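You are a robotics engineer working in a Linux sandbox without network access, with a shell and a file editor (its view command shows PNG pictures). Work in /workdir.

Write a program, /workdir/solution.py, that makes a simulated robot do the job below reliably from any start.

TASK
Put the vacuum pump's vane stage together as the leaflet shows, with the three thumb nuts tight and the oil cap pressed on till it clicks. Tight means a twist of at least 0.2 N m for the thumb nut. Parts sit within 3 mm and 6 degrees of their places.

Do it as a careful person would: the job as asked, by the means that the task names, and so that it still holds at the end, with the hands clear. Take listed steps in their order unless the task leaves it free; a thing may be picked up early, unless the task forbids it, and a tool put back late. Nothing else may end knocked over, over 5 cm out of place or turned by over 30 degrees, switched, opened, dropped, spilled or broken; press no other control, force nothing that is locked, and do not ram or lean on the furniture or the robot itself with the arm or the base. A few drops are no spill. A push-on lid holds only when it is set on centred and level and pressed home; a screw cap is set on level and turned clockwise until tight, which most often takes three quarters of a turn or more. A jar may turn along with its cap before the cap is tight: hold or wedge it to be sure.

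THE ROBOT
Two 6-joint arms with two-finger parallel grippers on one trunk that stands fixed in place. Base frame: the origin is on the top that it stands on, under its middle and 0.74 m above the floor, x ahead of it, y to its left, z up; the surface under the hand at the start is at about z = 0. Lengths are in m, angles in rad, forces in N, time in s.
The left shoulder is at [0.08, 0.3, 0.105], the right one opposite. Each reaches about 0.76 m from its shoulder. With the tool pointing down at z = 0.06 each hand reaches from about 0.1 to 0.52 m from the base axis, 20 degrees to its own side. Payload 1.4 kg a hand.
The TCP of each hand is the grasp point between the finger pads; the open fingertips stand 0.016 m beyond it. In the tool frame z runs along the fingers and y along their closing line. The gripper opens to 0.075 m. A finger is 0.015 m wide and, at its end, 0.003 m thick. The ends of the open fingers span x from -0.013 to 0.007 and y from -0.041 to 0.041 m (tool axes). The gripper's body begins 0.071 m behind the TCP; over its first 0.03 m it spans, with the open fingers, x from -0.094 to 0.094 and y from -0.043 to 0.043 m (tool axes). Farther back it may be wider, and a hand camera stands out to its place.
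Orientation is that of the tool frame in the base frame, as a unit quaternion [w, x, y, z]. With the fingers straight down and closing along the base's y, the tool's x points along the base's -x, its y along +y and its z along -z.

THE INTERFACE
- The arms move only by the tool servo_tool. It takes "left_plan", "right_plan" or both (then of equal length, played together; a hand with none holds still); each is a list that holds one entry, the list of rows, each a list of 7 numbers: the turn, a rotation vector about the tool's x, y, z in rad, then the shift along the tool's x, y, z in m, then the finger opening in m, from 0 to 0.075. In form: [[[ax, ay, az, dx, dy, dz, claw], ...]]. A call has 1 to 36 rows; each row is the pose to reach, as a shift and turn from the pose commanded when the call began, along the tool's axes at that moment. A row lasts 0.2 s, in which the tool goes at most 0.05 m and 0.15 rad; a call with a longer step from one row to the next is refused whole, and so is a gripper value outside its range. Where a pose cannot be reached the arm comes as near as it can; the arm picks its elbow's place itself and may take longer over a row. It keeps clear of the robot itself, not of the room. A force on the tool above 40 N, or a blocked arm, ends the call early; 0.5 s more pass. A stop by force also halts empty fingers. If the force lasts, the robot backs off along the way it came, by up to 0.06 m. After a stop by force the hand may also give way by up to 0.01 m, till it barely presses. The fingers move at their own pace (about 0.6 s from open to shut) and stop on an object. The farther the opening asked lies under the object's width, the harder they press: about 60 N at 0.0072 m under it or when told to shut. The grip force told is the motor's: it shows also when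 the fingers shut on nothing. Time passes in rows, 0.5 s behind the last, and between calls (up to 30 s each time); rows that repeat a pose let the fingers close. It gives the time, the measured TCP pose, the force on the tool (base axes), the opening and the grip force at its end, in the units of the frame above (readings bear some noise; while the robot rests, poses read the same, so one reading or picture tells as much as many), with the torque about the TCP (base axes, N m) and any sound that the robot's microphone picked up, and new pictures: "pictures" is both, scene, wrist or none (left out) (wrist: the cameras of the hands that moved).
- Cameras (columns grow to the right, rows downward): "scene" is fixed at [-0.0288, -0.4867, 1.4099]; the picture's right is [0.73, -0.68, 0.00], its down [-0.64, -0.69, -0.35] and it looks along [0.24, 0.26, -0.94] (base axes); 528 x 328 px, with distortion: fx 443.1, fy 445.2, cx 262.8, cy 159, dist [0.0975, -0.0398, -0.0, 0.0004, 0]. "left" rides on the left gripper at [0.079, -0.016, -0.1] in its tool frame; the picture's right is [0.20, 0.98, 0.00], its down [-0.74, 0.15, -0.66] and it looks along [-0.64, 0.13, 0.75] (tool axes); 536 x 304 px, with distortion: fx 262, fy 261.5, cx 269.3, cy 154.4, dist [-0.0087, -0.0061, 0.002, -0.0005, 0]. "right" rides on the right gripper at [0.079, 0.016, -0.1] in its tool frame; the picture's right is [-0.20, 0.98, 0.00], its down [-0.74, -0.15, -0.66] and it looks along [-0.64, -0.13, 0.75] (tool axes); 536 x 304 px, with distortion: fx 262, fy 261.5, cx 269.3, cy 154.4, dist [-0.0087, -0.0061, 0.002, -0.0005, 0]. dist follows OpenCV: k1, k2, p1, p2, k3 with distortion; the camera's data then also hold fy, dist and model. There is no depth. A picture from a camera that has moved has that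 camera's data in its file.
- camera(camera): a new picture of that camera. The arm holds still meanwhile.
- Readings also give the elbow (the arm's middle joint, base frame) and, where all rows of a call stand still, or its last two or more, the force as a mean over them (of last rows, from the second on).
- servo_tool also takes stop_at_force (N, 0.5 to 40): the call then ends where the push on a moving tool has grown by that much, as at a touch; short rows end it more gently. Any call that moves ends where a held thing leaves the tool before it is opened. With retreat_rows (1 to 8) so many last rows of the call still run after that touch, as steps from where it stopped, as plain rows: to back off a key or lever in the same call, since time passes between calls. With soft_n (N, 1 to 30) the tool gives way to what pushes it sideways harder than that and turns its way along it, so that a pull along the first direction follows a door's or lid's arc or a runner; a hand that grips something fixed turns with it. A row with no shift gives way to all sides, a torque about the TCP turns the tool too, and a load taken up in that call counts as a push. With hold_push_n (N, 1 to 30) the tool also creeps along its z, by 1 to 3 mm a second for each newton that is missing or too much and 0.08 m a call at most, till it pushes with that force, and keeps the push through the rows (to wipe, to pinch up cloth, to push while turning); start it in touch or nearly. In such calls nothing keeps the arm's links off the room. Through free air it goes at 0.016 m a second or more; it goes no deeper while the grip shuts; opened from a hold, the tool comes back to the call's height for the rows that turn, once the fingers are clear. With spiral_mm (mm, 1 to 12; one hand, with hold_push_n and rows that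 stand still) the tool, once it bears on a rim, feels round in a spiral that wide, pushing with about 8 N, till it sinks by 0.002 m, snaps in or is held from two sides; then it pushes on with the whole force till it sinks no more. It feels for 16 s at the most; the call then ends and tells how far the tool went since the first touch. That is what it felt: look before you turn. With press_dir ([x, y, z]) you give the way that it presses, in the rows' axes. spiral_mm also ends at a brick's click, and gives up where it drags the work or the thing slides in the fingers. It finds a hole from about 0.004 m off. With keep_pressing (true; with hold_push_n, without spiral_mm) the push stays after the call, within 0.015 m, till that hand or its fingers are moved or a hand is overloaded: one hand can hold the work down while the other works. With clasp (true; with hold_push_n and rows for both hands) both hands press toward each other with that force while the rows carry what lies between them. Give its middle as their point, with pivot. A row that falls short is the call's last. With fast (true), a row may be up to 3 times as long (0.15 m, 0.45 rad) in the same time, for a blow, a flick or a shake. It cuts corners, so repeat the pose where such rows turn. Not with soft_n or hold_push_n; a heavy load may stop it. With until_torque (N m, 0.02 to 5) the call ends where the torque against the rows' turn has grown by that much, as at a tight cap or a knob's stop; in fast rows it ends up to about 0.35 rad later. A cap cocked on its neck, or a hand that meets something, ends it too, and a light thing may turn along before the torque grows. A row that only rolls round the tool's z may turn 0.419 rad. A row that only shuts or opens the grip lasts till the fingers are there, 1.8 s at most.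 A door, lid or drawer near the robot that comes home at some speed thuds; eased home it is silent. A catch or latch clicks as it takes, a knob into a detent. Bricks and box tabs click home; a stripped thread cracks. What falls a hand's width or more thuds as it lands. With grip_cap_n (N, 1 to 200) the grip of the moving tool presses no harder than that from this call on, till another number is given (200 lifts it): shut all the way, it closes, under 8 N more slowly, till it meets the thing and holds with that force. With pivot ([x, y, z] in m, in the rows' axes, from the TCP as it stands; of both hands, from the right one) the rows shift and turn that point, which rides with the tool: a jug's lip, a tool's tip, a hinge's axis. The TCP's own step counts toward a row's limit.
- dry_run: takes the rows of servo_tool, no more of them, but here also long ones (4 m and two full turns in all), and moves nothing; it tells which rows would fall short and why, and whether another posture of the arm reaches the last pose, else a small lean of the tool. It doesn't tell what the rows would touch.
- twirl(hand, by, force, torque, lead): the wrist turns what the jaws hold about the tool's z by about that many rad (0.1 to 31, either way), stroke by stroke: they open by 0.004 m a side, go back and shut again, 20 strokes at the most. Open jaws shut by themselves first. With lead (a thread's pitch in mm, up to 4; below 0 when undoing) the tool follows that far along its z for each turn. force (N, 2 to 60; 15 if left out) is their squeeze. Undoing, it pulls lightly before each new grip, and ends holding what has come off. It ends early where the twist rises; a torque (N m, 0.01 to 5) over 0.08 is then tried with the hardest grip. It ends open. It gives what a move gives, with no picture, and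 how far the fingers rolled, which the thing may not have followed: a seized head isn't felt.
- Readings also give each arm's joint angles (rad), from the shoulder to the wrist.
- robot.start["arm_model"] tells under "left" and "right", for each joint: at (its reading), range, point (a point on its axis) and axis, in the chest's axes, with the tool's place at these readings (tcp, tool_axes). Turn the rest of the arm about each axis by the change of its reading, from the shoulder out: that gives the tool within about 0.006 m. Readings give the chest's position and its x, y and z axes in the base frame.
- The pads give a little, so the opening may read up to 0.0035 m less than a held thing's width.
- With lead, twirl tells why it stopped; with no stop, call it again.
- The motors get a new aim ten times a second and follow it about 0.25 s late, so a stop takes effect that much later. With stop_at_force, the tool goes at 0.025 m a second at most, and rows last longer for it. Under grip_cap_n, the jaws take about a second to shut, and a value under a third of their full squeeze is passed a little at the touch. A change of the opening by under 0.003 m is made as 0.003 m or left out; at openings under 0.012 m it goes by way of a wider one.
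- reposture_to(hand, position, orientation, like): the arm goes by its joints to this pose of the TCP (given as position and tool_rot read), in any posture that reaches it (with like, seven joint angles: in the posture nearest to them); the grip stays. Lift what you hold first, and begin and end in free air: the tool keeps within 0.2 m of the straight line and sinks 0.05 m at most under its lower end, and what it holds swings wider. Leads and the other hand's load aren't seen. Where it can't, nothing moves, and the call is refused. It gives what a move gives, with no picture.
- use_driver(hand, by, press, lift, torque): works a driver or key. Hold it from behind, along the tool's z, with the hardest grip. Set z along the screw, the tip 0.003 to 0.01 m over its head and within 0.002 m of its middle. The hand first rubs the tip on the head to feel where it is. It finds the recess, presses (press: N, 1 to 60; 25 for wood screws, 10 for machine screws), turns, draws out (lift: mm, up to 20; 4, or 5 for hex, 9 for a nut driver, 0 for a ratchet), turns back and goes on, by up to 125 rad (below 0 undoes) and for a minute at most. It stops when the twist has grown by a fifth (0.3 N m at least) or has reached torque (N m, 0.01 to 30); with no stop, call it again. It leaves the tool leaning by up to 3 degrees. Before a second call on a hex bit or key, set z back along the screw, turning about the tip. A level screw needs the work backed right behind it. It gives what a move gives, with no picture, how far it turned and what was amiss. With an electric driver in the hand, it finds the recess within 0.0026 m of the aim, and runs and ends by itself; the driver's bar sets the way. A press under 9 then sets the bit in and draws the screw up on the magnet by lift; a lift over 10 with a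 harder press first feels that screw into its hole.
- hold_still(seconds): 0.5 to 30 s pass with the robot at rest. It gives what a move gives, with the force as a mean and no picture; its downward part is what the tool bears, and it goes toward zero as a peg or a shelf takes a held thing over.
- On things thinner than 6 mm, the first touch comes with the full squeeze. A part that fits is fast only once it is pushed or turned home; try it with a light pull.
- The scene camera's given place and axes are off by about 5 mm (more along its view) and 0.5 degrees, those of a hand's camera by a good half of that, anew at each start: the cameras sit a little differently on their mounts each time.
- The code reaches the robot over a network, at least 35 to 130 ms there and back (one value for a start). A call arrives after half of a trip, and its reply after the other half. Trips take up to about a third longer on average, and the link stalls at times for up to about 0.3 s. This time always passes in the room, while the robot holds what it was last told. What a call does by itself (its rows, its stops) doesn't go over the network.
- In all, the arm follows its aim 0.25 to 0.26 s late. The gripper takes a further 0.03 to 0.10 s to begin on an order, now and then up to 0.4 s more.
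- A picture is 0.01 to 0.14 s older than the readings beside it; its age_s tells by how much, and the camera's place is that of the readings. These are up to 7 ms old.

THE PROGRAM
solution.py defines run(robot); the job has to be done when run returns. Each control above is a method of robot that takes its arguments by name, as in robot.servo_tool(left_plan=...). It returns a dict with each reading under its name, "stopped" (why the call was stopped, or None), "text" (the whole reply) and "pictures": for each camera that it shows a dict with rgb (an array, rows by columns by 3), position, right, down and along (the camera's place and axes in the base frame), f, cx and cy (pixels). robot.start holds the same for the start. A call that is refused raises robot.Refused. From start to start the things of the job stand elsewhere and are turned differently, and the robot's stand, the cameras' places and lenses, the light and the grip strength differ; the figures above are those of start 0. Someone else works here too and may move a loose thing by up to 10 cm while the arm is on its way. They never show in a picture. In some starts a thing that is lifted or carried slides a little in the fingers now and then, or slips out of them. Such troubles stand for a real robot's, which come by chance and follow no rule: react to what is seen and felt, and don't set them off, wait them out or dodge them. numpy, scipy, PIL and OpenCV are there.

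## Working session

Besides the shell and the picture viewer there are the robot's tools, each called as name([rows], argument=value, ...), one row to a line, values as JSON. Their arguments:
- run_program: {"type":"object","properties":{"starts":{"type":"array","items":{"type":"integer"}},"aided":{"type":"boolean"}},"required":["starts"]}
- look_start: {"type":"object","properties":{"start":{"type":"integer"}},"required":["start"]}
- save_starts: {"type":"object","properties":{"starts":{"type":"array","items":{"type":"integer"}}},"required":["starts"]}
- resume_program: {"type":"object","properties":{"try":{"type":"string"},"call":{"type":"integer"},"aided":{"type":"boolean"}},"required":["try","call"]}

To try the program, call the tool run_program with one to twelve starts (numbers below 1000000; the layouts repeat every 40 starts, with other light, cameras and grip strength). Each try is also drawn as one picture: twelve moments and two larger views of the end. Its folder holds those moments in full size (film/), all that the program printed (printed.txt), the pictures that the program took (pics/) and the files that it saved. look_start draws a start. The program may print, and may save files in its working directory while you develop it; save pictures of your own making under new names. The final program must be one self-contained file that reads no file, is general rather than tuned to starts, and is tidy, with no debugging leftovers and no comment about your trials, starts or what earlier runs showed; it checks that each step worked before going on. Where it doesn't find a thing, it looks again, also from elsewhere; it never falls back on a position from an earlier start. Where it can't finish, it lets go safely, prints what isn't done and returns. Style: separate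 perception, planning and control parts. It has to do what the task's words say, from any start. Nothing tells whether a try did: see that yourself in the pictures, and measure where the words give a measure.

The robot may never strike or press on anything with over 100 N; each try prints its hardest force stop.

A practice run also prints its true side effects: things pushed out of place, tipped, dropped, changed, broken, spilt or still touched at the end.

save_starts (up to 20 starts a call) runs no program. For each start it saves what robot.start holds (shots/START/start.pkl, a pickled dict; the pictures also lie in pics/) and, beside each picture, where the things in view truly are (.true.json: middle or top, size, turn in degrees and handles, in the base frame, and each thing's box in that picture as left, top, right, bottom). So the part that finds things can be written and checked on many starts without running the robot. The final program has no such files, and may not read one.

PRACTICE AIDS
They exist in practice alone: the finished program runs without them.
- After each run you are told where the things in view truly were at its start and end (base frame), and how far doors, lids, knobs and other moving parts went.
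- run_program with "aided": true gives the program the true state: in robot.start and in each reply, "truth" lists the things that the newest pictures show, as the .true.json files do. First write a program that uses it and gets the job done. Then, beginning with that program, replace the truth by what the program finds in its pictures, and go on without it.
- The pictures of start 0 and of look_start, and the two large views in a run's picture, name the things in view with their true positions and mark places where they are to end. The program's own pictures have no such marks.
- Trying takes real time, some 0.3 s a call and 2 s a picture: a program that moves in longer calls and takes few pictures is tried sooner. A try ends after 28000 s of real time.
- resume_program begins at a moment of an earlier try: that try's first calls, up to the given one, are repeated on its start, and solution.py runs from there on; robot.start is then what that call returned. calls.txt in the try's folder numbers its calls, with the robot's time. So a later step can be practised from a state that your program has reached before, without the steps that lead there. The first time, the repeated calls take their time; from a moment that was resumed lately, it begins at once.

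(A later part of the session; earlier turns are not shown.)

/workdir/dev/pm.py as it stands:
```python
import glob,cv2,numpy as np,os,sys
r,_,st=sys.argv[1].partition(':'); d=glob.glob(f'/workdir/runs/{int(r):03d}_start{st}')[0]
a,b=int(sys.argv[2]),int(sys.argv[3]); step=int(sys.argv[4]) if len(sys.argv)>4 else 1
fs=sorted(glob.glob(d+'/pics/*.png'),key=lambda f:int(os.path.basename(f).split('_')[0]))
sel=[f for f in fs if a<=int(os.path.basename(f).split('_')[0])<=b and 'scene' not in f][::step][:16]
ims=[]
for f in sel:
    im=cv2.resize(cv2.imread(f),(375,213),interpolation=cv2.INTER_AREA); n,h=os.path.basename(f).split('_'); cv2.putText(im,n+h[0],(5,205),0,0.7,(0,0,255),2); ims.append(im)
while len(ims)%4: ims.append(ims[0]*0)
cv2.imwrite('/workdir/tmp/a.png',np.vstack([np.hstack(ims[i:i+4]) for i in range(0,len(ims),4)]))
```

View /workdir/tmp/ends058.png

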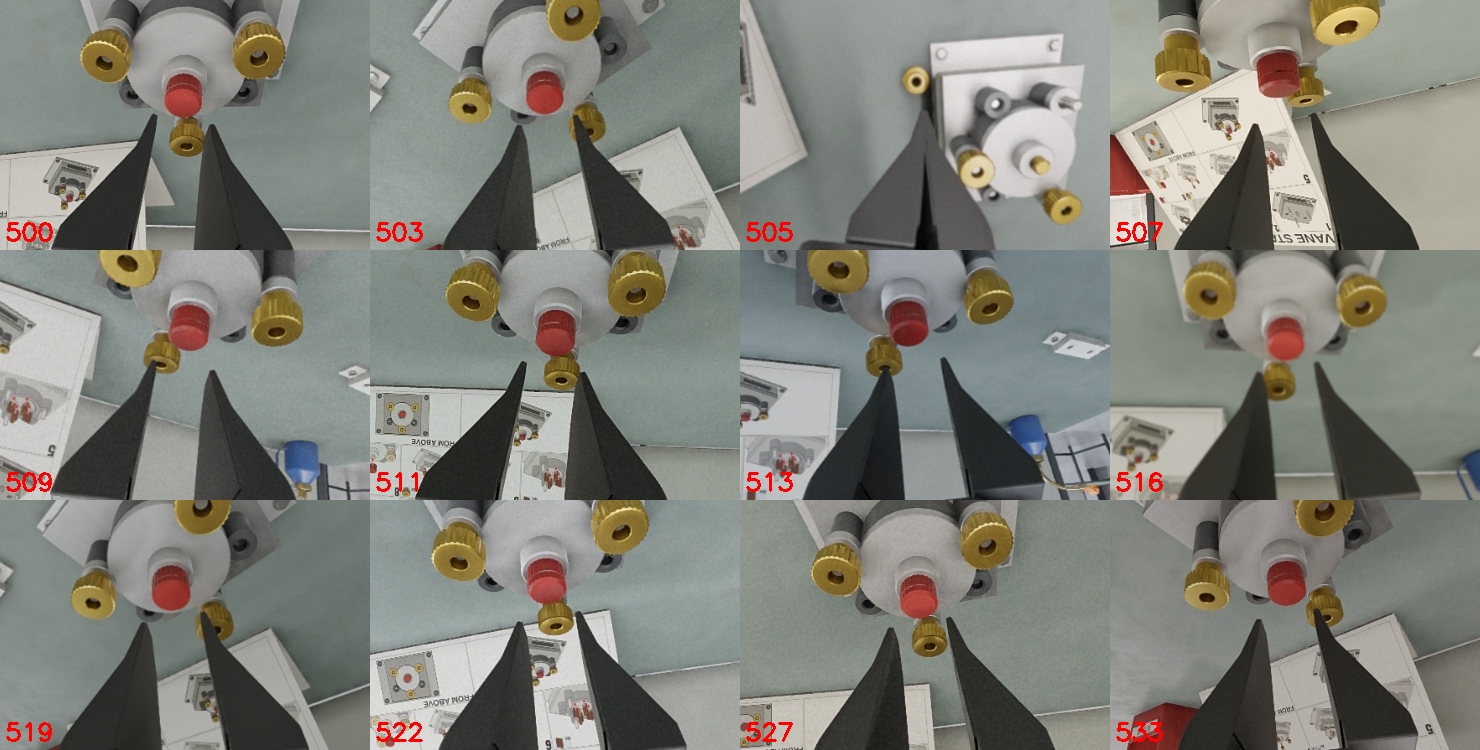

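```bash
cd /workdir && cp -r src src_bak13 && cp solution.py tmp/solution_058.py && python dev/pm.py 58:505 501 560
```

```text
(no output)
```

View /workdir/tmp/a.png

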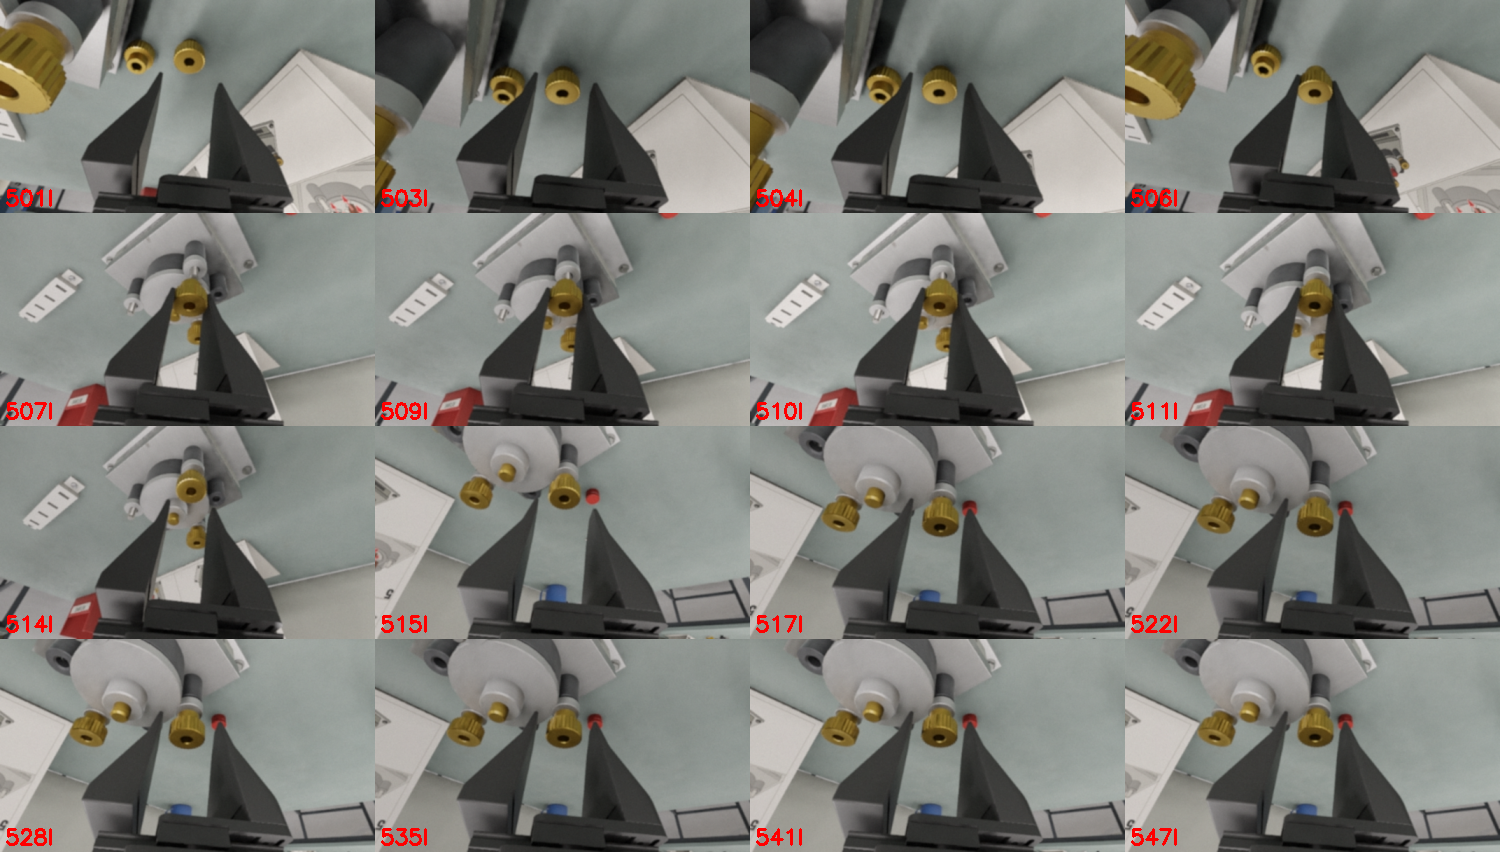

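```bash
cd /workdir && cat src/70_job.py
```

```text
# ======================================================================================
# The job
# ======================================================================================

PARTS = {PIN: 2, ROTOR: 1, RING: 1, VANE: 4, COVER: 1, NUT: 3, CAP: 1}
ON_THE_TABLE = {PUMP: 1, LEAFLET: 1, RING: 1, COVER: 1, VANE_RACK: 1, PIN_RACK: 1, ROTOR: 1, NUT: 3, CAP: 1}
PUSH_FIT = 27.0  # N, enough for the tightest dowel or cap
TIGHT = 0.2  # N m, the least twist of a nut
THREAD = 6.8 * 2 * np.pi  # the most that a nut turns before it is down
HOME = 0.002  # how far from its place a part may seem to be


class Job:
    def __init__(self, robot, seed=0):
        self.world = World()
        self.planner = Planner(self.world, seed)
        self.lookout = Lookout(self.world, self.planner)
        self.arms = {name: Arm(robot, self.world, hand) for name, hand in self.world.hands.items()}
        self.to_do = dict(PARTS)

    # ---- the steps of the leaflet

    def seats(self):
        """The seats in their order. The first two nuts come up again, to be tried once the third is down."""
        def at(x, y, z):
            return shift(x * MM, y * MM, z * MM)
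        pump, = self.world.all(PUMP)
        for x, y in DOWELS:
            yield Seat(PIN, pump, at(x, y, -12), mouth=12, push=PUSH_FIT)
        yield Seat(ROTOR, pump, at(*SHAFT, 0), mouth=24.5)
        yield Seat(RING, pump, at(0, 0, 0), mouth=STUD_MM, release=14)
        for quarter in spin(Z, np.arange(4) * np.pi / 2):
            yield Seat(VANE, self.world.all(ROTOR)[0], quarter @ at(18.5, 0, 0), mouth=STAGE_MM, release=15)
        yield Seat(COVER, pump, at(0, 0, STAGE_MM), mouth=STUD_MM - STAGE_MM)
        nuts = [Seat(NUT, pump, at(x, y, STAGE_MM + COVER_MM), mouth=14.5, release=7.5) for x, y in STUDS]
        yield from nuts + nuts[:2]
        yield Seat(CAP, self.world.all(COVER)[0], at(0, 0, 23.2), mouth=8, push=PUSH_FIT)

    def assemble(self):
        self.persist("table", self.survey)
        for seat in self.seats():
            self.complete(seat)

    def complete(self, seat):
        def step():
            if not seat.done and not self.is_filled(seat):
                self.fill(seat)
            if seat.kind is NUT:
                self.screw_down(seat)
        self.persist(seat.kind.name, step, seat)
        self.to_do[seat.kind] -= not seat.done
        seat.done = True

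    def persist(self, name, step, seat=None):
        """Repeats a step till it has worked, and backs off after each failure."""
        for attempt in range(16):
            try:
                if attempt:
                    self.back_off(seat)
                return step()
            except Trouble as trouble:
                print(f"{name}: {trouble}")
                trace("TROUBLE", trouble)
        raise Impasse(f"{name}: giving up")

    def is_filled(self, seat):
        """Whether a part that an earlier attempt has left in the seat, or that has turned up there, is home
        after all."""
        self.search(PARTS)
        for thing in self.loose(seat):
            if thing.fitted or norm(seat.offset(thing)[3:]) < 0.012:
                seat.thing, thing.fitted, thing.seen = thing, True, None
                try:
                    self.check(self.arm_near(thing.middle()), seat)
                    return True
                except Trouble:
                    if thing not in self.world.things:
                        raise
        return False

    def fill(self, seat):
        """Brings a part home in its seat, by way of free places on the table if one grip won't do."""
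        for _ in range(4):
            self.search(PARTS)
            if seat.kind is CAP and self.world.lost_near is not None:
                self.tell_ends(*self.world.all(CAP))
            if self.planner.grips(self.loose(seat), seat):
                break
            self.rearrange(self.planner.random.choice(self.loose(seat)), seat)
        arm = self.pick(seat)
        self.present(arm, seat)
        seat.thing = arm.hand.held
        with contextlib.suppress(Slip):  # so near to the seat, it may well have fallen in
            self.insert(arm, seat)
        self.release(arm, seat)
        self.check(arm, seat)

    def rearrange(self, thing, seat):
        """Puts a thing where, or so that, it is easier to take to its seat."""
        self.confirm(self.arm_near(thing.middle()), thing)
        try:
            spare = self.planner.spare_seat(thing, seat)
        except Trouble:
            arm = self.fish_out(thing)
            spare = self.planner.spare_seat(thing, seat)
        else:
            spare.thing = thing
            arm = self.pick(spare)
        self.set_down(arm, spare)
        if not thing.seen:
            self.confirm(arm, thing)

    def back_off(self, seat):
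        """Gets the hands clear of the work, and puts down what they hold."""
        for arm in self.arms.values():
            if not is_parked(arm.hand):
                if arm.hand.held is None and arm.is_gripping():
                    arm.open_by(0.007)
                self.get_clear(arm)
                if arm.hand.held is not None:
                    self.set_down(arm, self.planner.spare_seat(arm.hand.held, seat))

    def finish(self):
        """Lets go, and takes both hands away."""
        for arm in self.arms.values():
            with contextlib.suppress(Trouble):
                if arm.hand.held is not None:
                    self.back_off(None)
                if not is_parked(arm.hand):
                    self.travel(arm, PARKED)

    def report(self):
        undone = ", ".join(f"{count} x {kind.name}" for kind, count in self.to_do.items() if count)
        print(f"Not done: {undone}." if undone else "The vane stage is together, the nuts are tight and the cap is on.")

    # ---- getting about

    def get_clear(self, arm):
        """Lifts the hand out of the work: straight up as far as the wrist can, then by shoulder and elbow alone."""
        for _ in range(2):
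            try:
                arm.rise(APPROACH, learn=False)
            except Trouble:
                arm.follow([arm.hand.q, self.planner.raised(arm.hand, arm.hand.q, APPROACH)], learn=False)

    def travel(self, arm, goal, opening=None, look=False):
        if opening is not None and not self.planner.may_open(arm.hand, opening):
            trace("no room to open")
            self.get_clear(arm)
        path = self.planner.route(arm.hand, goal, max(arm.hand.gap, opening or 0))
        if opening is not None:
            arm.opening = opening
        arm.follow(path, look=look)

    def use(self, hand):
        """The arm of a hand, once the other arm is out of its way."""
        for arm in self.arms.values():
            if arm.hand is not hand and not is_parked(arm.hand):
                self.travel(arm, PARKED)
        return self.arms[hand.name]

    def arm_near(self, point):
        return self.use(min(self.world.hands.values(),
                            key=lambda hand: norm(point - hand.chain.base) + 0.1 * is_parked(hand)))

    def close_in(self, arm, target, tolerance):
        """Brings the tool to a target, checking by sight. The target is a function, as each picture may shift it."""
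        misses, setbacks = [], 0
        while True:
            misses.append(norm((target() - arm.hand.pose())[:3, 3]))
            trace("at grip", untwist(inverse(arm.hand.pose()) @ target()) / np.repeat([DEG, MM], 3))
            setbacks += len(misses) > 1 and misses[-1] > 0.8 * min(misses[:-1])
            if misses[-1] < tolerance or setbacks == 3:
                break
            arm.nudge(target(), target()[:3, 3], spread(1.5, 1.5, 1, 1), look=True)
        if misses[-1] > tolerance + 0.0025:
            raise Trouble("the fingers do not get to it")

    # ---- finding things

    def survey(self):
        for arm in self.arms.values():
            arm.follow(between([arm.hand.q, self.planner.raised(arm.hand, arm.hand.q, 0.1), PARKED]), look=True)
        self.search(ON_THE_TABLE)

    def search(self, wanted):
        """Looks the table over, view by view, till so many things of each kind are known. A soft picture
        or a flat light hides some edges, so less proof will do as time goes on. How a lost thing lies is
        told only by a close look."""
        def missing():
            return [kind for kind, count in wanted.items() if len(self.world.all(kind)) < count]
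        unseen, lost_near = {kind: 1.0 for kind in missing()}, self.world.lost_near
        for k, point in enumerate(() if lost_near is None else self.lookout.close_to(lost_near)):
            if missing():
                self.look_around(point, missing(), 1 if k else 4)
        for view in range(48):
            kinds = [kind for kind in missing() if kind is not LEAFLET or view < 8]
            if not kinds:
                return
            likely = self.lookout.expectation(lost_near)
            hand, posture = self.lookout.next_view(kinds, [likely * unseen[kind] for kind in kinds])
            self.travel(self.use(hand), posture, 0.0, look=True)
            for kind, shown in zip(kinds, self.lookout.coverage(hand, hand.q[None], kinds)):
                unseen[kind] = unseen[kind] * (1 - 0.8 * shown[0])
                self.world.lenience[kind] = kind.lenience * np.interp(view, (3, 9, 24), (0, 0.65, 1))
                while kind in missing() and (thing := self.world.discover(kind)):
                    if lost_near is not None:
                        self.world.things.remove(thing)
                        self.look_around(thing.middle(), [kind], 3)
                        break
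        raise Impasse("found no " + ", no ".join(kind.name for kind in kinds))

    def look_around(self, point, kinds, views):
        """Looks at a place from several sides, till a thing of one of the kinds has shown from two."""
        arm, eyes = self.arm_near(point), []
        while len(eyes) < views and self.look_at(arm, point, 0.25, eyes, 0.0):
            eyes.append(arm.hand.camera.pose()[:3, 3])
            for thing in filter(None, map(self.world.discover, kinds)):
                if self.inspect(arm, thing, eyes[-1:]) is None:
                    self.inspect(arm, thing, [eyes[-1], arm.hand.camera.pose()[:3, 3]])
                if thing.seen:
                    return
                trace("phantom")
                self.world.things.remove(thing)

    def look_at(self, arm, point, distance, unlike, opening, axis=Z):
        """Takes a picture of a point from another side than some earlier ones, if the arm can."""
        tool = self.planner.viewpoint(arm.hand, point, distance, unlike, axis)
        if tool is not None:
            self.travel(arm, arm.hand.joints_for(tool), opening, look=True)
        return tool is not None

    def inspect(self, arm, thing, unlike=(), distance=0.2, axis=Z):
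        """Takes a good look at a thing, and tells whether it shows."""
        distance += 0.6 * thing.shape.radius
        shows = self.look_at(arm, thing.middle(), distance, unlike, WIDE_OPEN, axis) and thing.seen
        if shows and thing.kind is RING and thing.parent is None:
            self.world.sort_lugs(thing)
        return shows

    def confirm(self, arm, thing, unlike=(), axis=Z):
        """Takes a good look at a thing, and counts it as lost if it doesn't show."""
        if not self.inspect(arm, thing, unlike, axis=axis):
            trace("MOVED", thing.name)
            self.world.lose(thing)
            raise Trouble("it is not where it seemed to be")

    def tell_ends(self, cap):
        """Looks at an end of the cap, to know which way round it is."""
        arm, eyes = self.arm_near(cap.middle()), []
        while len(eyes) < 3:
            self.confirm(arm, cap, eyes, cap.pose()[:3, 2])
            if self.world.sort_ends(cap):
                return
            eyes.append(arm.hand.camera.pose()[:3, 3])

    def get_bearings(self, arm, thing, q):
        """Looks at a thing from a safe distance till the hand knows its way to a posture close to it."""
        hand, eyes = arm.hand, []
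        while len(eyes) < 3 and hand.doubt(q, thing) > 4.5 * MM:
            trace("doubt", thing.name, hand.doubt(q, thing) / MM)
            self.inspect(arm, thing, eyes, 0.2 if eyes else 0.23)
            eyes.append(hand.camera.pose()[:3, 3])

    # ---- picking up

    def loose(self, seat):
        """The parts that may go to a seat: the one that is meant for it, else all that are in none."""
        if seat.thing in self.world.things:
            return [seat.thing]
        return [thing for thing in self.world.all(seat.kind) if not thing.fitted]

    def may_go(self, arm, way_down, opening):
        """Whether there is a free route to a way down, and the robot lets the arm go along both."""
        with contextlib.suppress(Trouble):
            return arm.can_follow(np.r_[self.planner.route(arm.hand, way_down[0], opening), way_down], opening)
        return False

    def choose(self, seat):
        """The best way to take a part for the seat."""
        for thing, hand, k in self.planner.grips(self.loose(seat), seat):
            reach, arm = Reach(self.planner, thing, hand, k), self.use(hand)
            if self.may_go(arm, reach.joints((reach.height, reach.height / 2, 0, -0.003)), reach.opening):
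                return arm, reach
            thing.bar(hand, k)
        raise Trouble("no grip on it is left to try")

    def reach_for(self, seat):
        """Brings open fingers over a thing for the seat, planning anew if a closer look shifts it."""
        for _ in range(8):
            arm, reach = self.choose(seat)
            hand, thing, planned = arm.hand, reach.thing, reach.joints([0])[0]
            trace("grip", thing.name, hand.name, "yaw", round(yaw_of(reach.pose() @ DOWN) / DEG), "pitch", round(np.arcsin(-reach.pose()[2, 0]) / DEG), round(np.arcsin(-thing.kind.grips[reach.k][2, 0]) / DEG), round(thing.kind.widths[reach.k] / MM), "aside", thing.kind.asides[reach.k], "open", round(reach.opening / MM), "room", round(reach.room / MM), reach.height)
            if seat.parent is not None:
                over_seat = hand.joints_for(seat.pose(seat.entry) @ thing.kind.turns @ thing.kind.grips[reach.k])
                self.get_bearings(arm, seat.parent, over_seat[ease(over_seat).argmax()])
            self.get_bearings(arm, thing, planned)
            if not abs(reach.joints([0]) - planned).max() < 0.04:
                continue
            before = thing.middle()
            self.travel(arm, reach.joints([reach.height])[0], reach.opening, look=True)
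            if not thing.seen:
                self.confirm(arm, thing)
            if norm(thing.middle() - before) < 0.008 and reach.room_at([0], reach.opening)[0] > min(reach.room - MM, 0):
                if norm((hand.pose() - reach.pose(reach.height))[:3, 3]) < APPROACH:
                    return arm, reach
                thing.bar(hand, reach.k)
        raise Trouble("the hand does not get over it")

    def pick(self, seat):
        arm, reach = self.reach_for(seat)
        hand, thing = arm.hand, reach.thing
        thing.bar(hand, reach.k)
        thing.misses += 1
        self.close_in(arm, lambda: reach.pose(reach.height), np.clip(reach.room, 2.5 * MM, 8 * MM))
        flat = thing.middle()[2] - thing.shape.lowest(thing.pose()) < 0.005
        self.close_in(arm, lambda: reach.pose(0.004 * flat), 1.6 * MM)
        if flat:  # the fingertips have to go right down beside it
            arm.rise(thing.shape.lowest(thing.pose()) - apply(hand.pose(), FINGER_TIP)[:, 2].min() - 0.5 * MM,
                     learn=False)
        arm.shut_on(thing.kind.widths[reach.k])
        self.world.grasp(hand, thing, reach.k)
        arm.rise(reach.height, look=True)
        trace("in hand", (untwist(thing.local @ thing.kind.grips[reach.k]) / np.repeat([DEG, MM], 3)))
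        return arm

    def fish_out(self, thing):
        """Lifts a thing that no proper grip gets to, by nipping its top any way that there is room for."""
        for hand, grip in self.planner.rough_grips(thing) if thing.is_small_and_loose() else ():
            arm = self.use(hand)
            way_down = hand.joints_for(shift(thing.middle() + np.outer([APPROACH, APPROACH / 2, 0], Z)) @ grip)
            if self.may_go(arm, way_down, WIDE_OPEN):
                break
        else:
            raise Trouble("there is no way to grip it")
        trace("fish out", thing.name, hand.name, (thing.middle() / MM).round(), untwist(grip @ DOWN) / np.repeat([DEG, MM], 3))
        self.get_bearings(arm, thing, way_down[-1])
        self.travel(arm, hand.joints_for(shift(thing.middle() + APPROACH * Z) @ grip), WIDE_OPEN, look=True)
        for height in (APPROACH / 2, 0):
            with contextlib.suppress(Trouble):  # near enough may do
                self.close_in(arm, lambda: shift(thing.middle() + height * Z) @ grip, 2 * MM + height / 10)
        arm.rest(0.0, rows=5)
        if not arm.is_gripping():
            raise Trouble("the fingers missed it")
        self.world.nip(hand, thing, thing.shape.middle, spread(5, 10, 3, 2))
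        arm.rise(APPROACH, look=True)
        return arm

    # ---- putting in

    def carry(self, arm, seat, height, fine=False, **options):
        """Moves the held thing straight to a height over its seat. Returns how it lies to the seat."""
        thing, goal = arm.hand.held, seat.pose(height)
        if thing.kind.round:
            goal = goal @ spin(Z, yaw_of(inverse(goal) @ thing.pose()))
        if fine:
            turn = min(1.5, 0.035 / thing.shape.radius)
            arm.nudge(goal @ inverse(thing.local), thing.pose()[:3, 3], spread(turn, turn, 0.7, 1.5), look=True)
        else:
            arm.move(goal @ inverse(thing.local), look=True, **options)
        trace("offset", seat, thing, f"at {height / MM:.0f}")
        return seat.offset(thing)

    def present(self, arm, seat):
        hand = arm.hand
        turn = self.planner.best_turn(hand, seat)
        if turn is None:
            raise Trouble("its place is out of reach")
        seat.local = seat.local @ turn
        self.travel(arm, hand.joints_for(seat.pose(seat.entry) @ inverse(hand.held.local)), look=True)
        trace("offset", seat, hand.held, "presented")

    def line_up(self, arm, seat):
        """Brings the held thing just over the mouth of its seat."""
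        offset = seat.offset(arm.hand.held)
        for _ in range(5):
            if offset[5] < seat.mouth + MM:
                arm.rise(seat.mouth + 0.006 - offset[5])
            offset = self.carry(arm, seat, seat.mouth + (0.004 if norm(offset[3:5]) < 0.006 else 0.01), fine=True)
            if norm(offset[3:5]) < 0.8 * MM and abs(offset[2]) * arm.hand.held.shape.radius < 0.6 * MM:
                return

    def insert(self, arm, seat):
        """Lowers the held thing through the mouth of its seat, by sight and then by feel."""
        thing, arm.clicked = arm.hand.held, False
        for _ in range(4):
            self.line_up(arm, seat)
            if thing.seen is False and thing.shape.radius > 0.04:
                raise Trouble("it has shifted in the fingers")
            offset = self.carry(arm, seat, max(seat.mouth - 0.007, seat.release - 0.002), learn=False)
            if offset[5] > seat.mouth - 0.004:
                if angle_between(arm.hand.pose()[:3, 2], -Z) < 36 * DEG:
                    arm.feel_in(8, 0.004)
                else:  # the soft wrist of a slanting hand would wander off in a spiral
                    arm.press(9)
                offset = seat.offset(thing)
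                trace("offset", seat, thing, "spiral")
            if norm(offset[3:5]) > 0.008:  # it has slid off to one side
                continue
            if offset[5] < seat.mouth - 0.004:
                break
            self.world.touch(thing, seat.pose(seat.mouth)[2, 3])
        else:
            raise Trouble("it does not go in")
        if offset[5] > seat.release + 0.003:
            offset = self.carry(arm, seat, seat.release, learn=False)
        if seat.push or offset[5] > seat.release + 0.003:
            arm.press(seat.push or 12)
            offset = seat.offset(thing)
            trace("offset", seat, thing, "pressed")
        if offset[5] > seat.release + 0.004 and not seat.push:
            raise Trouble("it sticks on the way in")

    def release(self, arm, seat):
        """Lets go, and looks where the thing has come to rest. All but a nut or a push fit slide on down."""
        thing = seat.thing
        rest = np.clip(seat.offset(thing)[5], 0, seat.mouth - 0.004) * (1 if seat.kind is NUT or seat.push else 0.25)
        self.world.release(arm.hand, thing, seat.parent, seat.local @ shift(0, 0, rest),
                           spread(1, 1, 0.6, 1 + seat.release / MM / 3))
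        thing.fitted = True
        arm.open_by(0.007)
        arm.rise(APPROACH, look=True)
        trace("offset", seat, thing, f"left {thing.seen}")

    def set_down(self, arm, spare):
        """Leaves the held thing in a free place of the table."""
        thing = arm.hand.held
        self.present(arm, spare)
        self.line_up(arm, spare)
        _, _, yaw, x, y, _ = self.carry(arm, spare, -0.002, learn=False)
        self.world.release(arm.hand, thing, None, shift(x, y, 0) @ spare.pose(),
                           spread(0.05, 3 + abs(yaw) / DEG, 2, 0.2))
        arm.open_by(0.012)
        arm.rise(APPROACH, look=True)

    def check(self, arm, seat):
        """Makes sure that a thing is in its seat, and presses it home if it stands proud."""
        thing, eyes = seat.thing, []
        while not self.shows_in_seat(thing, seat):
            if len(eyes) == 2:
                self.world.lose(thing)
                raise Trouble("it is not in its place")
            self.inspect(arm, thing, eyes)
            eyes.append(arm.hand.camera.pose()[:3, 3])
        offset = seat.offset(thing)
        if norm(offset[3:5]) > 1.5 * HOME or norm(offset[:3]) > 5 * DEG:
            raise Trouble("it sits askew")
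        if thing.kind is CAP and not arm.clicked:
            self.tamp(arm, thing, seat)
            if not arm.clicked:
                raise Trouble("it has not clicked")
        elif thing.kind is not NUT and offset[5] > (HOME / 2 if thing.kind is PIN else HOME):
            if abs(self.tamp(arm, thing, seat)) > HOME + 1.5 * MM:
                raise Trouble("it does not go home")

    def shows_in_seat(self, thing, seat):
        """Whether the newest picture shows it. Of a vane that is home, only a brown patch in the slot shows."""
        if thing.kind is not VANE or thing.seen and seat.offset(thing)[5] > 0.007:
            return thing.seen
        seat.expect(0.0, 0.5)
        return self.world.shows_colour(thing, VANE.crowns)

    def tamp(self, arm, thing, seat):
        """Presses on a thing with the shut fingertips. Returns the height over the seat at which they feel it."""
        hand = arm.hand
        tips = self.planner.fingertips_on(hand, thing)
        self.travel(arm, hand.joints_for(shift(0, 0, APPROACH) @ thing.pose() @ tips), 0.0, look=True)
        self.close_in(arm, lambda: thing.pose() @ shift(0, 0, 0.004) @ tips, 1.5 * MM)
        arm.move(seat.pose() @ tips, learn=False)
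        arm.press(seat.push or 10)
        height = (hand.pose() - seat.pose() @ tips)[2, 3]
        trace("tamped", height / MM)
        if height > -2 * HOME:  # else they have slid off it
            seat.expect(max(height, 0.0), 1)
        arm.rise(APPROACH, look=True)
        return height

    # ---- the nuts

    def screw_down(self, seat):
        """Turns a nut clockwise, stroke by stroke, till it is down and withstands twice the least twist,
        or till the fingers have slid round it for more than a turn under one and a half times that."""
        nut, slid = seat.thing, 0.0
        hand, grips = self.planner.stroke(nut, seat)
        arm, sweep, free_turn = self.use(hand), len(grips) * NUT_STEP, 0.0 if seat.done else THREAD
        self.get_bearings(arm, seat.parent, hand.joints_for(seat.pose() @ grips[0]))
        self.travel(arm, hand.joints_for(seat.pose(APPROACH) @ grips[0]), NUT_OPENING, look=True)
        for turned in np.arange(0, free_turn + 6 * np.pi, sweep):
            self.close_in(arm, lambda: seat.pose() @ grips[0], 2.5 * MM)
            arm.shut_on(NUT.widths[0])
            path = np.r_[[hand.q], hand.joints_for(seat.pose() @ grips[1:])]
            withstood = arm.wring(path, 2.1 * TIGHT, briskly=turned < free_turn)
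            slid += sweep * (withstood > 1.5 * TIGHT)
            arm.rest(NUT_OPENING, rows=3)
            seat.expect(np.clip(seat.offset(nut)[5], 0, seat.release), 2)
            way_back = path[norm(path - hand.q).argmin():0:-1]
            arm.follow(np.r_[[hand.q], way_back, [hand.joints_for(seat.pose() @ grips[0])]], look=True)
            trace("offset", seat, nut, f"stroke {withstood:.2f}")
            if seat.offset(nut)[5] < HOME and (withstood >= 2.1 * TIGHT or slid > 3 * np.pi):
                arm.rise(APPROACH)
                return
        raise Trouble("it does not come tight")


def run(robot):
    """Does the job. If not even its first part goes in, the table may have been misread, and it begins afresh."""
    for seed in range(2):
        job = Job(robot, seed)
        try:
            job.assemble()
        except (Impasse, robot.Refused) as reason:
            print(reason)
        job.finish()
        if job.to_do != PARTS:
            break
    job.report()
```

```bash
cd /workdir && python dev/pm.py 58:505 592 660; python dev/pm.py 58:505 592 660 && cp tmp/a.png tmp/b.png; python dev/pm.py 58:505 280 500
```

```text
(no output)
```

View /workdir/tmp/b.png

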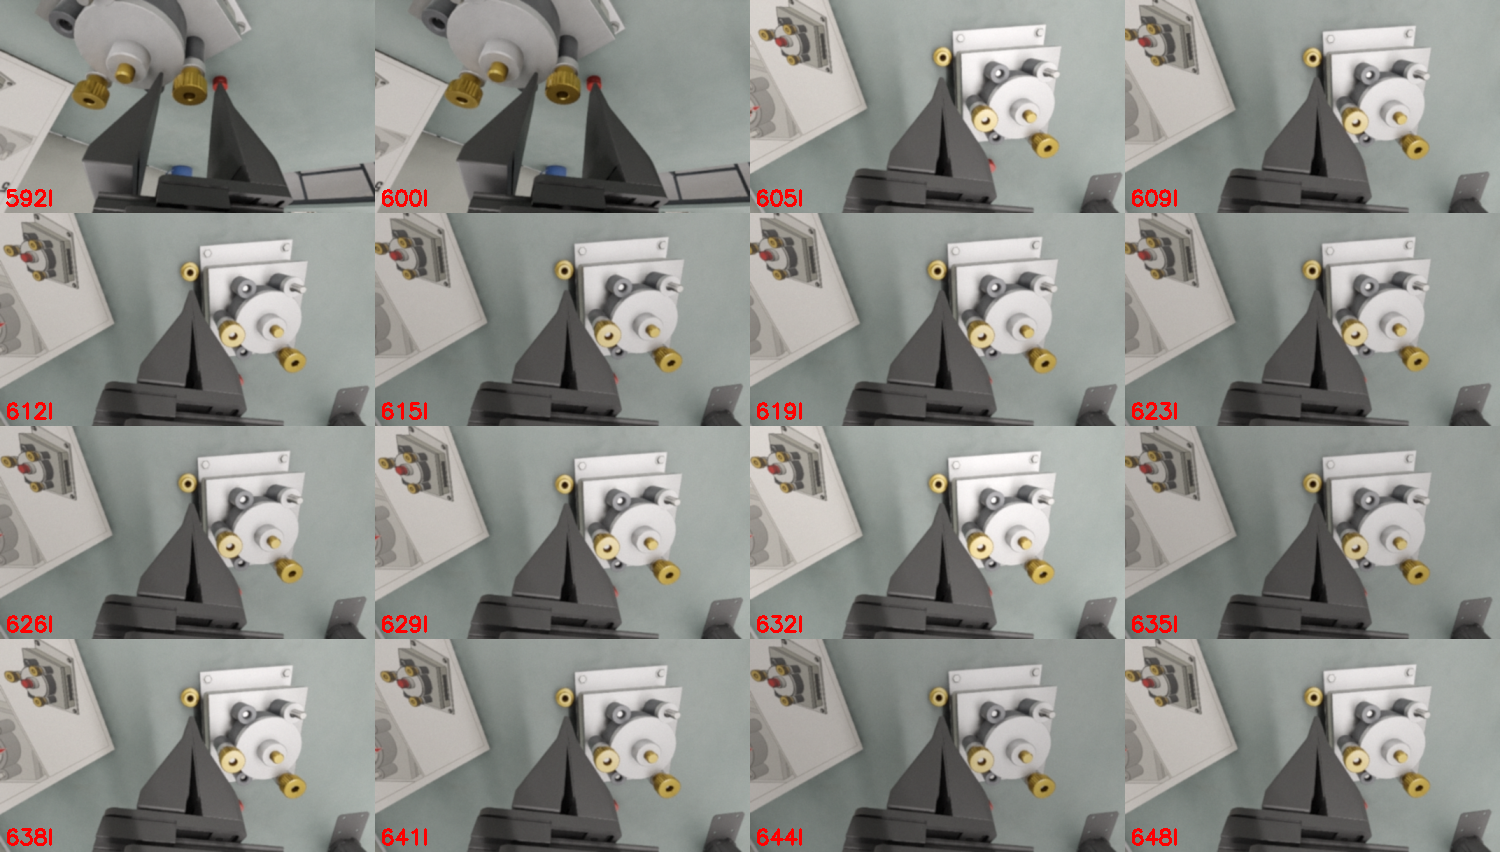

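```bash
cd /workdir && cat src/35_world.py
```

```text
def in_work_area(points):
    """Whether an arm can get to a thing there."""
    x, y, _ = points.T
    return (np.hypot(x - 0.06, abs(y) - 0.3) < 0.71) & (x > -0.05) & (x < 0.7)


class Thing(Frame):
    """A thing of the job. Its parent is the hand that holds it, the thing it sits in, or None."""

    def __init__(self, belief, kind, parent, local, sigma):
        super().__init__(belief, parent, local, sigma)
        self.kind, self.shape, self.name = kind, kind.shape, kind.name
        self.seen = None  # in the newest picture: True, False (missing) or None (out of sight)
        self.fitted = False
        self.barred = {}  # for each hand, the grips that have not worked where it is now
        self.misses = 0  # how often the fingers have come down on it there in vain

    def is_small_and_loose(self):
        return self.parent is None and self.shape.radius < 0.04

    def bar(self, hand, k):
        """Rules out a grip, and those that are much like it."""
        alike = np.linalg.norm(self.kind.grips - self.kind.grips[k], axis=(1, 2)) < 0.15
        self.barred[hand] = self.barred.get(hand, False) | alike & (self.kind.asides == self.kind.asides[k])

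    def middle(self):
        return apply(self.pose(), self.shape.middle[None])[0]

    def jolt(self):
        """The covariance of what a push or a slide may do to the pose between two pictures."""
        if isinstance(self.parent, Hand):
            from_pads = adjoint(inverse(self.local) @ shift(0, 0, 0.008))
            return from_pads @ np.diag(np.square([0.01, 0.07, 0.02, 1.5 * MM, 0.15 * MM, 2 * MM])) @ from_pads.T
        if self.parent is None and len(self.kind.grips):
            return level(self.pose(), spread(0.1, 4, 2.5, 0.1))
        return np.diag(spread(1, 2, 1, 1) ** 2)


class World:
    """Both hands and all things found so far."""

    def __init__(self):
        self.belief = Belief()
        self.hands = {name: Hand(self.belief, name) for name in ("left", "right")}
        self.things, self.picture, self.viewer = [], None, None
        self.lost_near, self.picked_from, self.lenience = None, {}, {}

    def add(self, kind, local, sigma, parent=None):
        self.things.append(Thing(self.belief, kind, parent, local, sigma))
        return self.things[-1]

    def all(self, kind):
        return [thing for thing in self.things if thing.kind is kind]

    def distance(self, points, but=None, size=0.0):
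        """How far each point is from the nearest known thing that is bigger than a size."""
        distances = [thing.shape.distance(apply(inverse(thing.pose()), points))
                     for thing in self.things if thing is not but and thing.shape.radius > size]
        return np.min([np.ones(len(points)), *distances], axis=0)

    def nip(self, hand, thing, point, sigma):
        """Notes that the pads hold the thing, and have drawn a point of it to their middle."""
        self.picked_from[thing.kind] = [thing.pose()]
        thing.barred, thing.misses, thing.fitted = {}, 0, False
        local = inverse(hand.pose()) @ thing.pose()
        thing.put(hand, shift(-apply(local, point[None])[0] * Y) @ local, sigma)
        hand.held, hand.held_gap = thing, hand.gap

    def grasp(self, hand, thing, k):
        """Notes that the pads hold the thing in one of its proper grips, and have squared it up."""
        grip = thing.kind.grips[k]
        closing, point = grip[:3, 1], grip[:3, 3]
        self.nip(hand, thing, point, spread(1.2, 3, 0.7 + 20 * thing.shape.radius, 0.5))
        rows = np.array([np.r_[np.cross(point, closing), closing] / (0.15 * MM),
                         np.r_[np.cross(Z, closing), 0, 0, 0] / (0.3 * DEG)])
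        self.belief.update(hand, thing, inverse(grip), rows.T @ rows)

    def release(self, hand, thing, parent, local, sigma):
        """Notes where a thing has been let go, or has slipped out."""
        thing.put(parent, local, sigma)
        hand.held = None
        if thing not in self.things:
            self.things.append(thing)

    def lose(self, thing):
        """Forgets a thing that is no longer where it was, but for where to begin looking."""
        self.things.remove(thing)
        self.lost_near = thing.middle() * [1, 1, 0.2]
        if isinstance(thing.parent, Hand):
            thing.parent.held = None

    def touch(self, thing, height):
        """Notes that a held thing stands on something at a height. A picture tells its distance poorly,
        so the estimate gives way along the line of sight."""
        T = thing.pose()
        ray = unit(T[:3, 3] - thing.parent.camera.pose()[:3, 3])
        slide = np.clip((height - T[2, 3]) / ray[2], -0.005, 0.005)
        thing.local = thing.local @ shift(T[:3, :3].T @ ray * slide * 0.7)

    def blockers(self, hand, thing=None):
        """What may hide the thing from the hand's camera, with the poses in that camera."""
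        into = inverse(hand.camera.pose())
        found = [(hand.fingers(), inverse(hand.camera.local))]
        for other in self.things:
            if other is not thing:
                if thing is not None:
                    a, b = (apply(into @ t.pose(), t.shape.middle[None])[0] for t in (thing, other))
                    if angle_between(a, b) > 1.3 * (thing.shape.radius / norm(a) + other.shape.radius / norm(b)):
                        continue
                found.append((other.shape, into @ other.pose()))
        return found

    def look(self, hand, data):
        """Brings the estimates in line with a new picture from the hand's camera."""
        self.picture, self.viewer = Picture(data, covered_rows=48), hand
        if hand.held is None and hand.gap > 0.014 and hand.finger_looks < 8:
            self.sight_fingers(hand)
        eye = hand.camera.pose()[:3, 3]
        for thing in sorted(self.things, key=lambda t: norm(t.pose()[:3, 3] - eye) / min(t.shape.radius, 0.1)):
            thing.seen = self.sight(hand, thing, overview=eye[2] > 0.33)

    def sight_fingers(self, hand):
        T, J = self.belief.relation(hand.camera, hand)
        fit = fit_shape(self.picture, hand.fingers(), T, 2 * J @ self.belief.cov @ J.T)
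        if fit and fit.support > 0.6:
            self.belief.update(hand.camera, hand, fit.T, 0.3 * fit.information, 0.3 * fit.pull)
            hand.finger_looks += 1

    def sight(self, hand, thing, overview):
        """Fits a known thing to the newest picture. Tells whether it is there; None if that doesn't show."""
        T, J = self.belief.relation(hand.camera, thing)
        cov = J @ self.belief.cov @ J.T
        doubt = np.sqrt(np.trace(cov[3:, 3:]))
        if overview:
            most = 0.02 if thing.kind is LEAFLET else 1.5 * thing.shape.radius  # its print has many straight lines
            if thing.parent is not None or norm(T[:3, 3]) > 0.65 or doubt > most:
                return None
        elif thing.kind is LEAFLET or norm(T[:3, 3]) > 0.22 + 3 * thing.shape.radius:
            return None
        blockers, jolt = self.blockers(hand, thing), thing.jolt()
        fit = fit_shape(self.picture, thing.shape, T, 2 * cov + 0.05 * jolt, blockers)
        if fit is None or fit.length < 30 + min(1.2 * thing.shape.radius / MM, 150):
            return None
        if fit.support < 0.7:
            moved = fit_shape(self.picture, thing.shape, T, 2 * cov + jolt, blockers)
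            lead = 0.05 if len(thing.kind.grips) else 0.2  # a fixed thing shifts only by a jolt to the hand
            if moved and moved.support > fit.support + lead + 6 / fit.length:
                fit = moved
        if overview:
            fit.soften(hand.curvature())
        trace("sight", hand, thing, fit, T, cov)
        if fit.support < (self.proof(thing.kind, fit, 0.7) if doubt > 0.01 else 0.45):
            return thing.parent is hand and fit.length > 400 and self.regain(hand, thing, blockers)
        if fit.surprise(T, cov) > 25:
            if not len(thing.kind.grips):
                self.belief.loosen(hand.slot[12:], 2 * hand.SLACK)
            elif fit.support < 0.6 or fit.surprise(T, cov + 4 * jolt) > 25:
                return None
            else:
                size = next(s for s in (0.03, 0.1, 0.3, 1, 4) if s == 4 or fit.surprise(T, cov + s * jolt) < 10)
                self.belief.cov[np.ix_(thing.slot, thing.slot)] += size * jolt
        trust = 0.2 if overview else 1.0
        self.belief.update(hand.camera, thing, fit.T, trust * fit.information, trust * fit.pull)
        return True

    def may_lean(self, kind):
        return kind in (RING, COVER) and self.lost_near is not None

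    def proof(self, kind, fit, usual):
        """The share of an outline that has to show. A leaning disc shows less, but a long outline seldom
        fits by chance."""
        return min(usual - self.lenience.get(kind, 0.0), 0.58 if self.may_lean(kind) and fit.length > 600 else 1.0)

    def regain(self, hand, thing, blockers):
        """Looks for a big held thing that has slid or tipped far in the fingers. Tells whether it shows."""
        pads, cov = shift(0, 0, 0.008), thing.jolt() + np.diag(spread(2, 2, 0.4, 0.4) ** 2)
        slides = [pads @ twist([roll, tilt, 0, 0, 0, z]) @ inverse(pads)
                  for roll, tilt, z in itertools.product((-0.15, 0, 0.15), (-0.3, 0, 0.3), (0, 0.008, 0.014))]
        fits = [fit_shape(self.picture, thing.shape, inverse(hand.camera.local) @ slide @ thing.local, cov, blockers)
                for slide in slides]
        fit = max(fits, key=lambda fit: fit.support if fit and fit.length > 400 else 0)
        trace("regain", fit and fit.support)
        if not fit or fit.support < 0.5:
            return False
        thing.put(hand, hand.camera.local @ fit.T, spread(3, 3, 3, 3))
        self.belief.update(hand.camera, thing, fit.T, fit.information, fit.pull)
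        return True

    def shows_colour(self, thing, spots):
        """Whether the newest picture has the colour of a thing at some spots of it."""
        spots = apply(inverse(self.viewer.camera.pose()) @ thing.pose(), spots)
        in_view = self.picture.shows(self.picture.project(spots)).all()
        return in_view and self.picture.shows_colour(thing.kind.colour, spots)

    def sort_ends(self, cap):
        """Turns the estimate of the cap end for end if its dark bore says so. Tells whether an end shows."""
        T, middle = inverse(self.viewer.camera.pose()) @ cap.pose(), cap.shape.middle
        facing = unit(inverse(T)[:3, 3] - middle)[2]
        if abs(facing) < 0.45:
            return False
        radii = np.reshape([2.5 * MM, 8.5 * MM], (2, 1, 1))
        rings = apply(T, middle * (1 + np.sign(facing)) + spin(Z, ALL_ROUND * DEG)[:, :3, 0] * radii)
        inner, outer = np.median(self.picture.sample(self.picture.rgb, self.picture.project(rings))[..., 0], axis=1)
        trace("cap end", round(facing, 2), round(inner), round(outer))
        if (inner < 0.7 * outer) != (facing < 0):
            cap.turn_by(shift(2 * middle) @ spin(X, np.pi))
        return True

    def sort_lugs(self, ring):
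        """Turns the estimate of the ring by whole lugs if the newest picture shows the gap between them elsewhere."""
        T, turns = inverse(self.viewer.camera.pose()) @ ring.pose(), spin(Z, np.arange(6) * np.pi / 3)
        blockers, cov = self.blockers(self.viewer, ring), np.diag(spread(0.5, 0.5, 0.5, 0.5) ** 2)
        fits = [Outline(self.picture, ring.shape, way, blockers).refine(way, way, cov, (1.5,)) for way in T @ turns]
        evidence = np.array([(fit.support - 0.4) * fit.length for fit in fits])
        trace("lugs", (evidence - evidence[0]).round(), round(unit(inverse(T)[:3, 3])[2], 2))
        if unit(inverse(T)[:3, 3])[2] > 0.5 and evidence.max() > evidence[0] + 15:
            ring.turn_by(turns[evidence.argmax()])

    # ---- finding things. Once one has been lost, they may lie any way, and on top of others.

    def discover(self, kind):
        """Adds a thing of the kind if the newest picture shows one that isn't known yet."""
        camera, shape = self.viewer.camera.pose(), kind.shape
        blockers, fits = self.blockers(self.viewer), []
        tilt, yaw = (2.5, 3) if self.lost_near is None else (5, 6)
        streaks = lying_pins(self.picture, camera) if kind is PIN else []
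        for k, T in enumerate(streaks + self.candidates(camera, kind)):
            prior = inverse(camera) @ T
            ray = np.r_[0, 0, 0, unit(inverse(prior)[:3, 3])] * 0.012
            cov = level(T, spread(tilt, yaw, 2 + 10 * shape.radius, 0.1)) + np.outer(ray, ray)
            fit = fit_shape(self.picture, shape, prior, cov, blockers)
            if fit is not None and fit.length > 0.4 * Outline(self.picture, shape, fit.T).length:
                fit.support += 0.4 * (k < len(streaks))
                fits.append((fit, T))
        fits.sort(key=lambda f: 6 / f[0].length - f[0].support)
        rays = [apply(fit.T, shape.middle[None])[0] for fit, _ in fits]
        for k, (fit, T) in enumerate(fits):
            beaten = any(angle_between(better, rays[k]) * norm(better) < min(shape.radius, 0.04) for better in rays[:k])
            if not beaten and self.is_convincing(kind, fit) and not self.may_be_known(kind, rays[k]):
                return self.admit(kind, fit, T)
        return None

    def candidates(self, camera, kind):
        """Rough poses at which the newest picture may show a thing of the kind."""
        if kind is LEAFLET:
            places = np.mgrid[0.3:0.75:0.008, -0.7:0.7:0.008, 0:1].reshape(3, -1).T
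            return scan(self.picture, camera, *upper_edges(kind.shape, np.eye(4)), places,
                        spin(Z, np.arange(-0.6, 0.6, 0.03)), 8)
        table = np.mgrid[-0.15:0.72:0.004, -0.85:0.85:0.004, 0:1].reshape(3, -1).T
        seen = apply(inverse(camera), table)
        table = table[(room_in_view(seen) > -0.06) & (norm(seen) < min(0.64, 1.8 * camera[2, 3])) & in_work_area(table)]
        found, places = list(self.picked_from.get(kind, ())), self.resting_places(table, kind)
        for rest in kind.rests[:1 if self.lost_near is None else None]:
            middles = apply(inverse(camera), places + apply(rest, kind.shape.middle[None]))
            likely = room_in_view(middles) > 0.005
            if len(kind.grips):
                spots = middles[likely, None] + (kind.spots - kind.shape.middle) * rest[2, 2]
                likely[likely] = self.picture.shows_colour(kind.colour, spots)
            found += scan(self.picture, camera, *upper_edges(kind.shape, rest), places[likely],
                          spin(Z, kind.yaws(rest)) @ rest, 8)
        if self.may_lean(kind):
            found += leaning_discs(self.picture, camera, kind.shape, self.leaning_places(camera, table))
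        return found

    def leaning_places(self, camera, table):
        """Places in view, above some places of the table, for the middle of a disc that leans or stands on edge."""
        places = np.concatenate([table + height * Z for height in np.arange(0.022, 0.12, 0.016)])
        places = places[(room_in_view(apply(inverse(camera), places)) > -0.01) & (STAND.distance(places) > 0.012)]
        room = self.distance(places, size=0.04)
        borne = (places[:, 2] < 0.06) | (room < 0.035)
        return places[(room > 0.004) & borne & (self.distance(places, size=0.2) > 0.045)]

    def resting_places(self, table, kind):
        """Free places, at or above some places of the table, on which a thing of the kind may rest."""
        places = table
        for thing in self.things if self.lost_near is not None else ():
            T = thing.pose()
            for solid in thing.shape.solids:
                top = solid.corners[:, 2].max() * Z
                above = solid.distance(apply(inverse(T), table) * [1, 1, 0] + top) < 0.3 * kind.shape.radius
                places = np.r_[places, table[above] + T[2, 3] * Z + top]
        return places[self.distance(places + 3 * MM * Z, size=0.7 * kind.shape.radius) > 2 * MM]

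    def is_convincing(self, kind, fit):
        if (fit.support < self.proof(kind, fit, kind.proof)
                or self.picture.shows_colour(kind.colour, apply(fit.T, kind.spots)) == kind.plain):
            return False
        if kind is LEAFLET:
            return fit.length > 200 and np.linalg.eigvalsh(fit.information[3:5, 3:5]).min() > (2 * MM) ** -2
        T = self.viewer.camera.pose() @ fit.T
        middle = apply(T, kind.shape.middle[None])
        room = min(self.distance(middle, size=0.7 * kind.shape.radius)[0], STAND.distance(middle)[0] + 0.01)
        unhidden = 0.8 if self.lost_near is None else 0.55
        return (in_work_area(middle)[0] and room > min(middle[0, 2] - kind.shape.lowest(T), 0.014) / 4
                and np.mean(room_in_view(apply(fit.T, kind.shape.corners)) > -0.008) > self.proof(kind, fit, 0.85)
                and fit.length > unhidden * Outline(self.picture, kind.shape, fit.T).length)

    def may_be_known(self, kind, middle):
        """Whether a known thing of the kind may have its middle there, in the frame of the camera."""
        for thing in self.all(kind):
            T, J = self.belief.relation(self.viewer.camera, thing)
            J, miss = T[:3, :3] @ J[3:], middle - apply(T, kind.shape.middle[None])[0]
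            cov = J @ self.belief.cov @ J.T + np.eye(3) * (4 * MM) ** 2 + np.outer(middle, middle) * 0.04 ** 2
            if miss @ np.linalg.solve(cov, miss) < 14:
                return True
        return False

    def admit(self, kind, fit, T):
        """Adds a thing that was fitted near the pose T. It rests on the table unless it leans or overhangs another."""
        camera = self.viewer.camera
        footprint = apply(camera.pose() @ fit.T, kind.shape.skin) * [1, 1, 0] + 4 * MM * Z
        overhangs = self.lost_near is not None and self.distance(footprint).min() < -2 * MM
        if overhangs or self.may_lean(kind) and T[2, 2] < 0.99:
            thing = self.add(kind, T, spread(10, 10, 50, 5))
        else:
            yaw = 0.1 if len(kind.yaws(T)) == 1 else 20
            thing = self.add(kind, shift(0, 0, -kind.shape.lowest(T)) @ T, spread(0.05, yaw, 50, 0.2))
            if kind is ROTOR:  # on its rim, it may rest at any roll
                self.belief.loosen(thing.slot[2:3], 12 * DEG)
        fit.soften(self.viewer.curvature())
        self.belief.update(camera, thing, fit.T, 0.2 * fit.information, 0.2 * fit.pull)
        thing.seen = True
        trace("found", kind.name, round(fit.support, 2), round(fit.length), (thing.middle() / MM).round(1), thing.pose()[:3, 2].round(2), round(yaw_of(thing.pose()) / DEG))
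        for other in self.things[:-1]:
            if (other.parent is None and other.shape.radius < 0.7 * kind.shape.radius
                    and self.distance(other.middle()[None], but=other)[0] < 0):
                self.things.remove(other)  # it was only a part of this one
        if kind in CONTENTS:
            content, places = CONTENTS[kind]
            for place in places:
                self.add(content, shift(np.array(place) * MM), spread(0.7, 1, 0.4, 0.2), thing)
        return thing
```

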